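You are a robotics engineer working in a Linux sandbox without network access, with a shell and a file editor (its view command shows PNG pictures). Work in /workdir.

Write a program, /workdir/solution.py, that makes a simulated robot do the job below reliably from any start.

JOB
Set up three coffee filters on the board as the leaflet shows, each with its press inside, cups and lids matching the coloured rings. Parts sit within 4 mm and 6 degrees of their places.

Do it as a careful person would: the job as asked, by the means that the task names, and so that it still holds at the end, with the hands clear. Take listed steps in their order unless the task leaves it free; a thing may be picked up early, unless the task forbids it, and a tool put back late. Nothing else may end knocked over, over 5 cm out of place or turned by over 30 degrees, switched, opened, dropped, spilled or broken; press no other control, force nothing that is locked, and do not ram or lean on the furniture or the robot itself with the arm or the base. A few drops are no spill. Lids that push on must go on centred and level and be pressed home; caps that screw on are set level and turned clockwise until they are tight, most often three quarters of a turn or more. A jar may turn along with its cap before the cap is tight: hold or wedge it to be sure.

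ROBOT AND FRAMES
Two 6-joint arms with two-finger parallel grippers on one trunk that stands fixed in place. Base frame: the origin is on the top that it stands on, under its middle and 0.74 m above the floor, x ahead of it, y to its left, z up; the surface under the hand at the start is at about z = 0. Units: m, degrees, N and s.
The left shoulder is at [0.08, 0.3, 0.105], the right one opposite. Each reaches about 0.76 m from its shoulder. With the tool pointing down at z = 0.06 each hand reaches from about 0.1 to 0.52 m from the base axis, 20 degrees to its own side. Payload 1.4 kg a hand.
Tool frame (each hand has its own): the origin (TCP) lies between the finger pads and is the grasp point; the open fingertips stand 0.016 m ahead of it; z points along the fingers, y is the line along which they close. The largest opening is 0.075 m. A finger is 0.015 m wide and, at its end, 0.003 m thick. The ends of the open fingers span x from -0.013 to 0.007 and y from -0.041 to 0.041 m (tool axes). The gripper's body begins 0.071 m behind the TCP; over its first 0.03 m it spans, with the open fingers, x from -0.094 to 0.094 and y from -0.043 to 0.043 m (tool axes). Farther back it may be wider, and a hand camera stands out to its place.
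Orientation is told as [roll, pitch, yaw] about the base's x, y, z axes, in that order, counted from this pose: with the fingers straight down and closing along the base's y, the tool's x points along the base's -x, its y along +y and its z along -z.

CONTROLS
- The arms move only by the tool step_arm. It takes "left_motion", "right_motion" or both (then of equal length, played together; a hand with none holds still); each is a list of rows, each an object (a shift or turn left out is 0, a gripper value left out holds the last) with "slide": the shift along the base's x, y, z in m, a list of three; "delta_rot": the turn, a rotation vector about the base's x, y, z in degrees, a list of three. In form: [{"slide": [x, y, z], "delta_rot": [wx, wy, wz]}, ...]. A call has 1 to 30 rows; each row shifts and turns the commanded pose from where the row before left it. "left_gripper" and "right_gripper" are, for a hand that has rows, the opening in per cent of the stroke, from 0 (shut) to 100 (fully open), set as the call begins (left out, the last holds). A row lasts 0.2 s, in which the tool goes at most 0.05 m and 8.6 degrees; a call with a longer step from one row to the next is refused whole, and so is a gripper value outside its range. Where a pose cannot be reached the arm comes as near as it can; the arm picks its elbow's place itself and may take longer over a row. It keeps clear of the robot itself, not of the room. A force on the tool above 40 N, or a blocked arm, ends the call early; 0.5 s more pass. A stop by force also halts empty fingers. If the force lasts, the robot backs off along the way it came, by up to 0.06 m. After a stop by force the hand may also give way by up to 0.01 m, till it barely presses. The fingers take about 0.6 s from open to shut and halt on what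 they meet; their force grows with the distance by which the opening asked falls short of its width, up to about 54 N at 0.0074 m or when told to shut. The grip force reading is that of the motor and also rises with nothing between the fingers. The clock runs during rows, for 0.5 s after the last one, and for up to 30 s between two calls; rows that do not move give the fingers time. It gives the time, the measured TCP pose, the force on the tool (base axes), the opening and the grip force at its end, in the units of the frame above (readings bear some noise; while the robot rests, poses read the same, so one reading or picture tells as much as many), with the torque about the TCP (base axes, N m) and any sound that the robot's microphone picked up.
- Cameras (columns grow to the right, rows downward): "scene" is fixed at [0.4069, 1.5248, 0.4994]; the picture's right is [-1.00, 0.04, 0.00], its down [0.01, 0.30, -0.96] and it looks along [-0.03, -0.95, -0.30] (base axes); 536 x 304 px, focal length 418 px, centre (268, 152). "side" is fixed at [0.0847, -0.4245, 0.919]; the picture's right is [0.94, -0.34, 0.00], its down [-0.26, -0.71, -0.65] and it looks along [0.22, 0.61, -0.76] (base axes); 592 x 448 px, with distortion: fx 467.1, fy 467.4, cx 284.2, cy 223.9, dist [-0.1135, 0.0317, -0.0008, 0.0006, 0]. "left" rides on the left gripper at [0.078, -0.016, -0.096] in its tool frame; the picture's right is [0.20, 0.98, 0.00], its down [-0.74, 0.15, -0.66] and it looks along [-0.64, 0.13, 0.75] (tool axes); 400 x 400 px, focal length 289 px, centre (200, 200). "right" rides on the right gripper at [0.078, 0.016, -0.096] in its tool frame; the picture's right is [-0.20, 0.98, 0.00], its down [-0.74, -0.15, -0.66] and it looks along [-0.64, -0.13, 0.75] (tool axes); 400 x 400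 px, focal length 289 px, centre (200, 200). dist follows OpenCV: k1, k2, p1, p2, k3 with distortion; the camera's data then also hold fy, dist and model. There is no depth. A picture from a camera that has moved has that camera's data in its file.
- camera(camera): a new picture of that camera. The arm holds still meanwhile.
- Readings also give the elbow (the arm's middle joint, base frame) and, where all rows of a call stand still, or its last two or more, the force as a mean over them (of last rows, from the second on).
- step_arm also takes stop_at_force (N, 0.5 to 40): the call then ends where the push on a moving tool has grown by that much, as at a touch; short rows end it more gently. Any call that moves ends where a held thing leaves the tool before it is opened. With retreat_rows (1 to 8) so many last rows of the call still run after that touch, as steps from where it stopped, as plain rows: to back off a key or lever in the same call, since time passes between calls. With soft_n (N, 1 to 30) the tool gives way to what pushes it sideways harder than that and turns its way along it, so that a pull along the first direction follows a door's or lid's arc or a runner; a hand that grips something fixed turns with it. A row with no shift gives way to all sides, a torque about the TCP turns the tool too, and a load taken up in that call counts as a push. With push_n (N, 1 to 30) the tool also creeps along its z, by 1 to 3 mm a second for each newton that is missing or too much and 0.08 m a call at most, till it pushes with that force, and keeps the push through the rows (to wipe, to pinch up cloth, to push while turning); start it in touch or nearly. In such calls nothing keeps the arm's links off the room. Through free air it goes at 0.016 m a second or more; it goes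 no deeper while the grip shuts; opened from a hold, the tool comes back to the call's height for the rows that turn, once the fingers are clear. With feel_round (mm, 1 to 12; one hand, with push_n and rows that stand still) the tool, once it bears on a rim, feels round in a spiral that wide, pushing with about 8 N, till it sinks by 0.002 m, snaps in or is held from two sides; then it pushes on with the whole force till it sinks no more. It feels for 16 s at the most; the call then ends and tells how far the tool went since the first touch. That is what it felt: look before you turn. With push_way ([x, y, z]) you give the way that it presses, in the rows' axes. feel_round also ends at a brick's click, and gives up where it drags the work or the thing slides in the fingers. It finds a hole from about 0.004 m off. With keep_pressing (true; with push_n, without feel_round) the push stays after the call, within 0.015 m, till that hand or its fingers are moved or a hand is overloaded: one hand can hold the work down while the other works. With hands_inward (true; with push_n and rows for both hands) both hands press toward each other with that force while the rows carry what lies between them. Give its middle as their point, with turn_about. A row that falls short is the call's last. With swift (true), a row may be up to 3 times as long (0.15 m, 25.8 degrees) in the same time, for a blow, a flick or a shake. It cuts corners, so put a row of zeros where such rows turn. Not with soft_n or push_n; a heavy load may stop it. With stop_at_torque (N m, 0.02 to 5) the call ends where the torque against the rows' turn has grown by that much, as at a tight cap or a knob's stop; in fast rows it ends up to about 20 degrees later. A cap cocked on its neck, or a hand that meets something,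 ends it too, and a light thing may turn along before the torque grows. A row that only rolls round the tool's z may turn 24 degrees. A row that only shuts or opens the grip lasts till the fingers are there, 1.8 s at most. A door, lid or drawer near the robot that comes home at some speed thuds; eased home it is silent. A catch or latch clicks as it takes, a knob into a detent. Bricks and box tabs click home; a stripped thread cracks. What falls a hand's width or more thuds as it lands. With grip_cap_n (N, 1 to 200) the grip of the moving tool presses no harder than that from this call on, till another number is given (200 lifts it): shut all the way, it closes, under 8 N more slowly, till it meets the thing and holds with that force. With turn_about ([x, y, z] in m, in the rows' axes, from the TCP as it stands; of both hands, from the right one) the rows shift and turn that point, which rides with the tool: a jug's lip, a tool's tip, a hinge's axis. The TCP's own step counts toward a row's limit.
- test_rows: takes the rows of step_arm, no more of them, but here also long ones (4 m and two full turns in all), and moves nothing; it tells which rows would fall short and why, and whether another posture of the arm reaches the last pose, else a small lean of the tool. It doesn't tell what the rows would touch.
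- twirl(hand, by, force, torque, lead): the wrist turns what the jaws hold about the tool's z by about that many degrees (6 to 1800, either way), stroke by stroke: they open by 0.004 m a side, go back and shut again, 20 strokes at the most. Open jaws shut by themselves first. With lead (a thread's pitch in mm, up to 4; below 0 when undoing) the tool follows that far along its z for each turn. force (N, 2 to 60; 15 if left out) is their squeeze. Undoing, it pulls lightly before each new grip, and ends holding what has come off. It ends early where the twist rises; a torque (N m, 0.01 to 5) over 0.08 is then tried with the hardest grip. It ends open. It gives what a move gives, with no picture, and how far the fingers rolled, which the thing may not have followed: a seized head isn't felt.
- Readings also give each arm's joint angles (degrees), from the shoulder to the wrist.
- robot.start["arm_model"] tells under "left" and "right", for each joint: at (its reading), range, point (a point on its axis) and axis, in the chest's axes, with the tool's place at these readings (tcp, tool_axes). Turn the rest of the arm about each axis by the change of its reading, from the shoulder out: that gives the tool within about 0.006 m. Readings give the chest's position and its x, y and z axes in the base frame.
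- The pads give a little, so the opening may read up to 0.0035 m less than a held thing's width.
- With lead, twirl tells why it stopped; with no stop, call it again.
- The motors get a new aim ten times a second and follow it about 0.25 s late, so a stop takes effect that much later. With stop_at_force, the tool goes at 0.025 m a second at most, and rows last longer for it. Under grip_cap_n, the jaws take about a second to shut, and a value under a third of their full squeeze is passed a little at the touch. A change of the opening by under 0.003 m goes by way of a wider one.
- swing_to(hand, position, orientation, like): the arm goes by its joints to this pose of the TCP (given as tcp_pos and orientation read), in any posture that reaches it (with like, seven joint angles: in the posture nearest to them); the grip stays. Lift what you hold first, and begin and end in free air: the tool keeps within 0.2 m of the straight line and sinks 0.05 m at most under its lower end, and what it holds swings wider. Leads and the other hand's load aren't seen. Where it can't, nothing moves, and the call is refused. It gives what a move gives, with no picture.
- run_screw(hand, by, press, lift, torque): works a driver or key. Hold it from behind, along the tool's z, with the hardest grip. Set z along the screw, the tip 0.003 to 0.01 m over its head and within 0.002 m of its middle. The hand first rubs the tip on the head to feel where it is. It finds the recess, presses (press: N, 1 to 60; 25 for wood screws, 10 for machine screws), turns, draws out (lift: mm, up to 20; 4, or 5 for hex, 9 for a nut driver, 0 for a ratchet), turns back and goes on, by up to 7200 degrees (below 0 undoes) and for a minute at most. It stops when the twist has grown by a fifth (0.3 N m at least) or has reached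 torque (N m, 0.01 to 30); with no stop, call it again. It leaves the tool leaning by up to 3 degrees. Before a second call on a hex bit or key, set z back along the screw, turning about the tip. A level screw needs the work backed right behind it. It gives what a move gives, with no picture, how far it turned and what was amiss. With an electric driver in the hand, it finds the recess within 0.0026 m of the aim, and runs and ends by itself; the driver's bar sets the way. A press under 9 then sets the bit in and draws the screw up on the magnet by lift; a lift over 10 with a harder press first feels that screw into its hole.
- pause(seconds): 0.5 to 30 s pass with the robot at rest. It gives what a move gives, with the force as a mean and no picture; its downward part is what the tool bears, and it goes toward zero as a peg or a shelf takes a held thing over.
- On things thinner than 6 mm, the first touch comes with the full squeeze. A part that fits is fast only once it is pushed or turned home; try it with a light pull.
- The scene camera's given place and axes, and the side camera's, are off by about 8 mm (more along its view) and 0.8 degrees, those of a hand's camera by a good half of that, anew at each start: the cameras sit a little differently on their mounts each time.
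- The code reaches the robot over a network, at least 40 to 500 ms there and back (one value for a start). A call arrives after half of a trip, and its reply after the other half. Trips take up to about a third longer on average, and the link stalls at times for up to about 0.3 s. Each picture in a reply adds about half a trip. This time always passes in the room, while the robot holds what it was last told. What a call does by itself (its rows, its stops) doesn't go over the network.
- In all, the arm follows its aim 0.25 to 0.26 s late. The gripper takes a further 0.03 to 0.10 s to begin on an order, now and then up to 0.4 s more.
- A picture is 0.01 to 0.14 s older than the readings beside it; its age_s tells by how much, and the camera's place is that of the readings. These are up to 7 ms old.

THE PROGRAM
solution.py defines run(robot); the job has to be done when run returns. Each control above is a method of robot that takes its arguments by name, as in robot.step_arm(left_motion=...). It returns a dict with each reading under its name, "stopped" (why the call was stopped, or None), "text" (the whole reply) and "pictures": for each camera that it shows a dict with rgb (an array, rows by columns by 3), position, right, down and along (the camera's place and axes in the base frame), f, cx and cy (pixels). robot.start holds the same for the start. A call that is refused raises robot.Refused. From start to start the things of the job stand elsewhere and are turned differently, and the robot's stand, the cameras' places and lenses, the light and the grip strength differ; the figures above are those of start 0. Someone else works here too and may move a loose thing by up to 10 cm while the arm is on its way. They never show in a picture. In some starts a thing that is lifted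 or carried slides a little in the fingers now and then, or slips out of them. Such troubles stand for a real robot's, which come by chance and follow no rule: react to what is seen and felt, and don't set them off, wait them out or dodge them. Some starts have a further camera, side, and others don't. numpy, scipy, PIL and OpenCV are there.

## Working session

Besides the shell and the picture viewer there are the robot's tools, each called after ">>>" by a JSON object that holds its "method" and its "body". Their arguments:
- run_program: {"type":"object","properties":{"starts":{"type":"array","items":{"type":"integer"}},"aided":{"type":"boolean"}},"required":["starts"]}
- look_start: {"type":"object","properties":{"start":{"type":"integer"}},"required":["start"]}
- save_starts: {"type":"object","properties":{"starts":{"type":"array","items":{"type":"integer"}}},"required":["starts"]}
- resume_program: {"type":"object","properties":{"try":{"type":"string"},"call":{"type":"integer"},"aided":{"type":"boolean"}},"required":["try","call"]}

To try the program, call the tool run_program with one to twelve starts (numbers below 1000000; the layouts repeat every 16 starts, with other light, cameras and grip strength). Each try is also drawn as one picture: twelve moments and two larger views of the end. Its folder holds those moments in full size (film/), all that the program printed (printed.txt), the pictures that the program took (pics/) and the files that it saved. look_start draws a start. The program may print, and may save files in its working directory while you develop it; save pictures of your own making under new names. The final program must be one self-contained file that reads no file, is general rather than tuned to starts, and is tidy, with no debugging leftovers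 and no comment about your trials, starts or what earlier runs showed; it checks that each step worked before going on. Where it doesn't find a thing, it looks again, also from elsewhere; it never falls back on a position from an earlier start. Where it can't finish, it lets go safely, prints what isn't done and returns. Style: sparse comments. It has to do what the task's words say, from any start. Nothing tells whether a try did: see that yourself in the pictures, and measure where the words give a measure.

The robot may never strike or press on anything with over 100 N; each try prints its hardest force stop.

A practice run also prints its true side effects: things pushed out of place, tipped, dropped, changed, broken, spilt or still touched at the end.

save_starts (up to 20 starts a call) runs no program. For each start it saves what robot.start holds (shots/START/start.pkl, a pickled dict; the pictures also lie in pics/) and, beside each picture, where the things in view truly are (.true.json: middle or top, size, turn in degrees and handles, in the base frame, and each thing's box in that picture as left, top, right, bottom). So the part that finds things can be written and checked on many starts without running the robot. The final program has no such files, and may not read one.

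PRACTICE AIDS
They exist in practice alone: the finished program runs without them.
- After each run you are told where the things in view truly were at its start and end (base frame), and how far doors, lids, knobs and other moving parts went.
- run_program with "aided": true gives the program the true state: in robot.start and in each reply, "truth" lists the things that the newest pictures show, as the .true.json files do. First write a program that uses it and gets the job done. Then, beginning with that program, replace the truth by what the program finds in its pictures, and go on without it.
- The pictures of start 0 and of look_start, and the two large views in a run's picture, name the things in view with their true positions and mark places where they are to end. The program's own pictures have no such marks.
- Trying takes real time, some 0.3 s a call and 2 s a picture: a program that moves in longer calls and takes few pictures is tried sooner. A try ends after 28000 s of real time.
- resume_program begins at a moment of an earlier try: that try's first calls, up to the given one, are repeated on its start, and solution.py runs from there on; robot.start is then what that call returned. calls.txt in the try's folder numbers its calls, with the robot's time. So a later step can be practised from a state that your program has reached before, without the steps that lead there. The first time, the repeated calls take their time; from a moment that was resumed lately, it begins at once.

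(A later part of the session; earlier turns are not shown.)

View /workdir/view/s84.png

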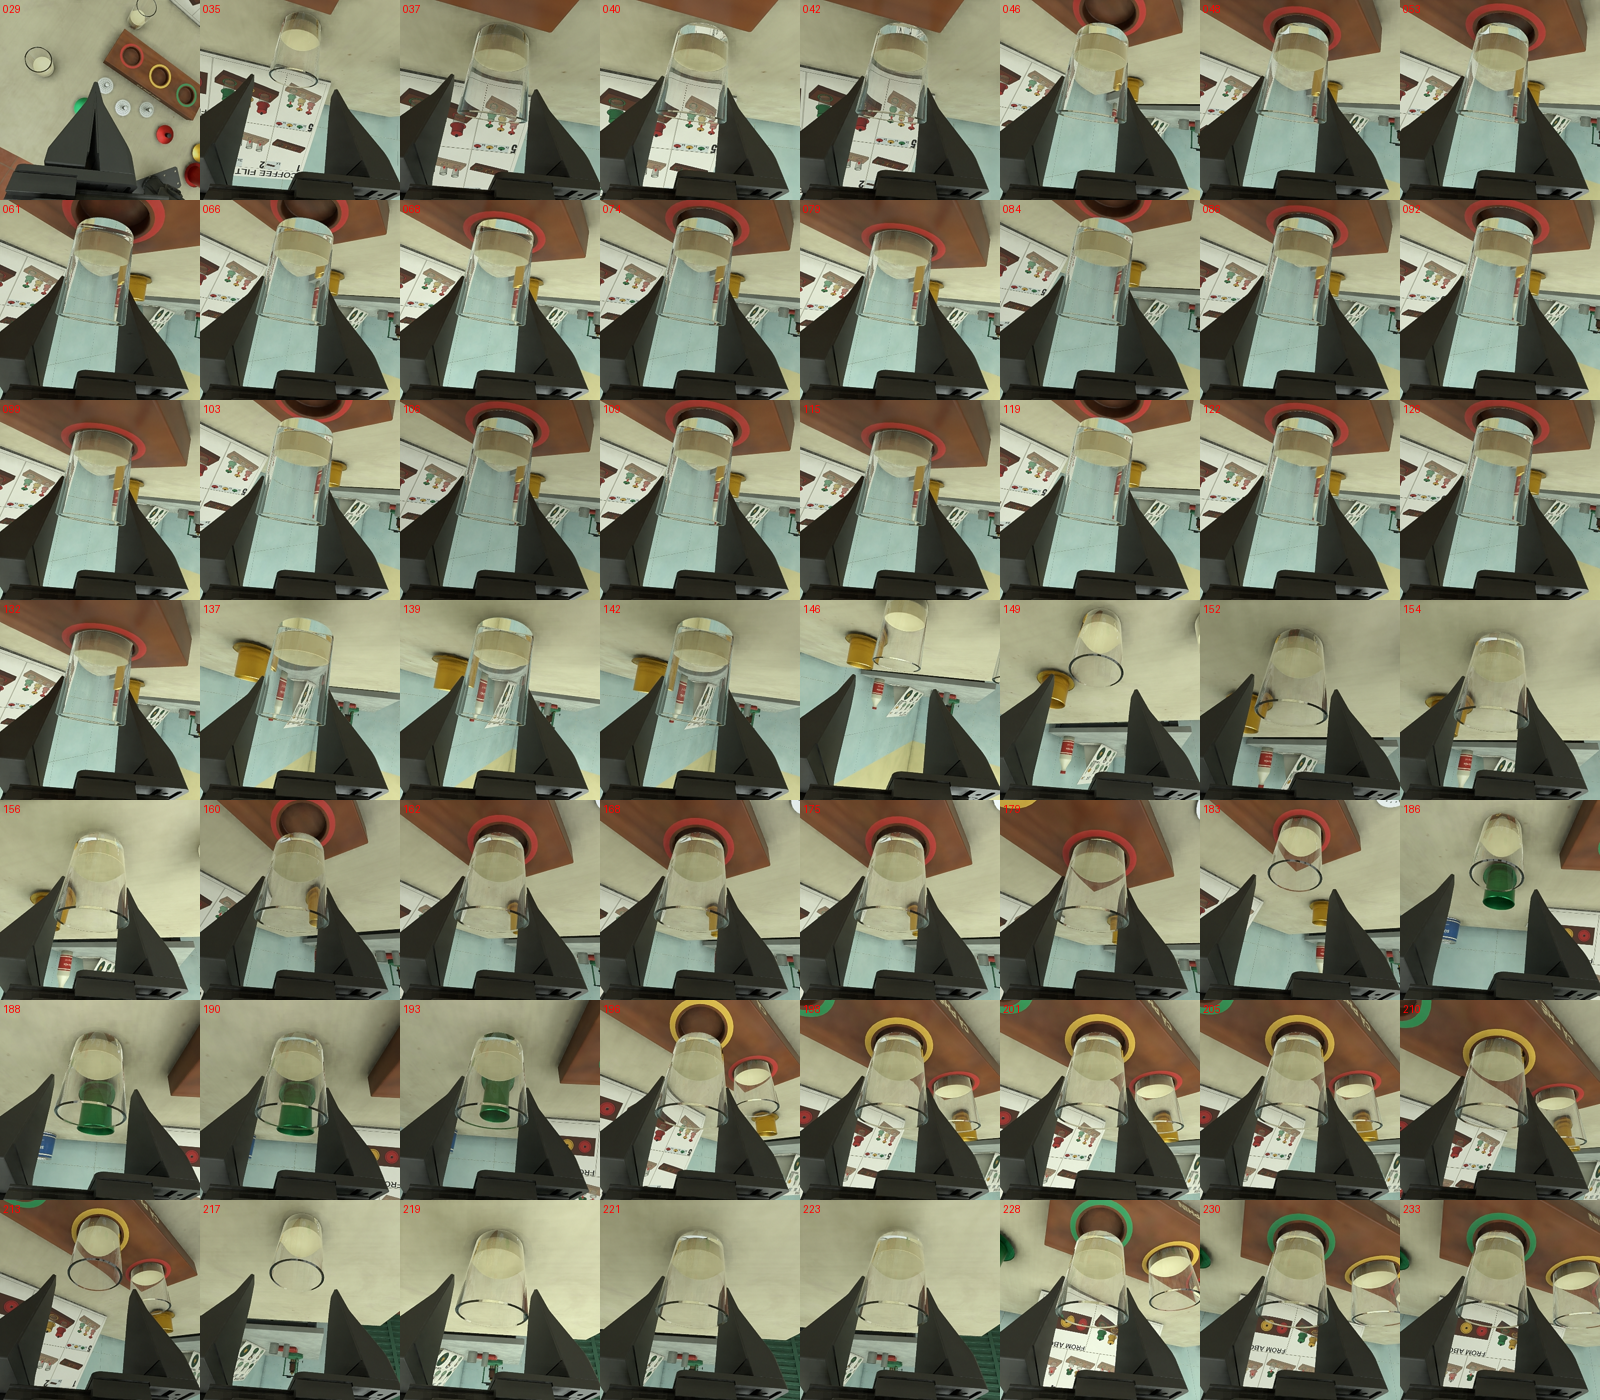

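View /workdir/view/s86.png

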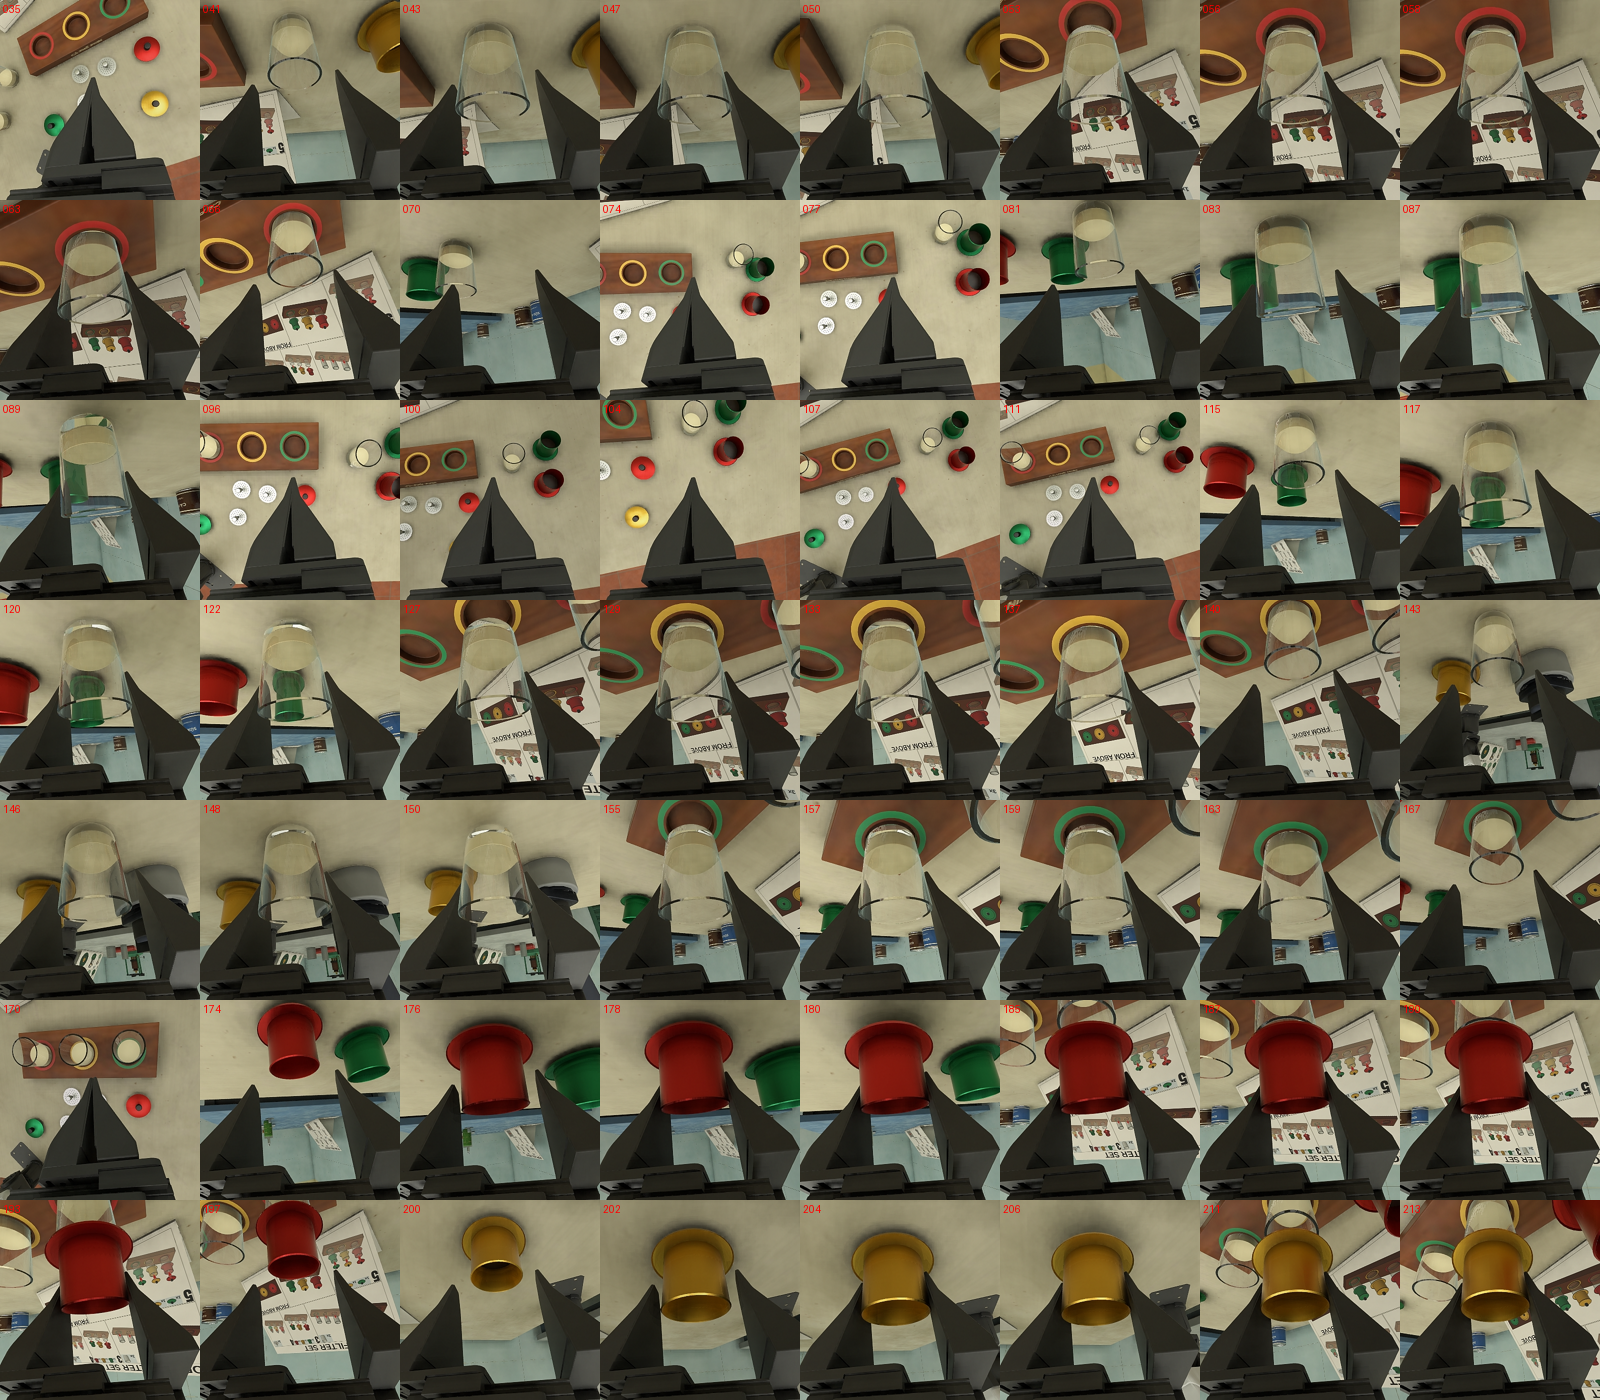

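```bash
cd /workdir; for d in runs/027_* runs/029_*; do grep -v "All three" $d/printed.txt | sed "s|^|$(basename $d): |"; done; md5sum solution.py
```

```text
027_start72: the red cup is not where it was
027_start79: the red cup is not where it was
029_start82: no posture to set the red lid down
029_start83: the red cup is not where it was
029_start84: the glass does not go into its place
029_start84: the red cup is not where it was
029_start86: the glass is not where it was
029_start86: the glass slipped out
029_start91: the glass is not where it was
a44fe4b1dc44e91c9449264bebdce6ac  solution.py
```

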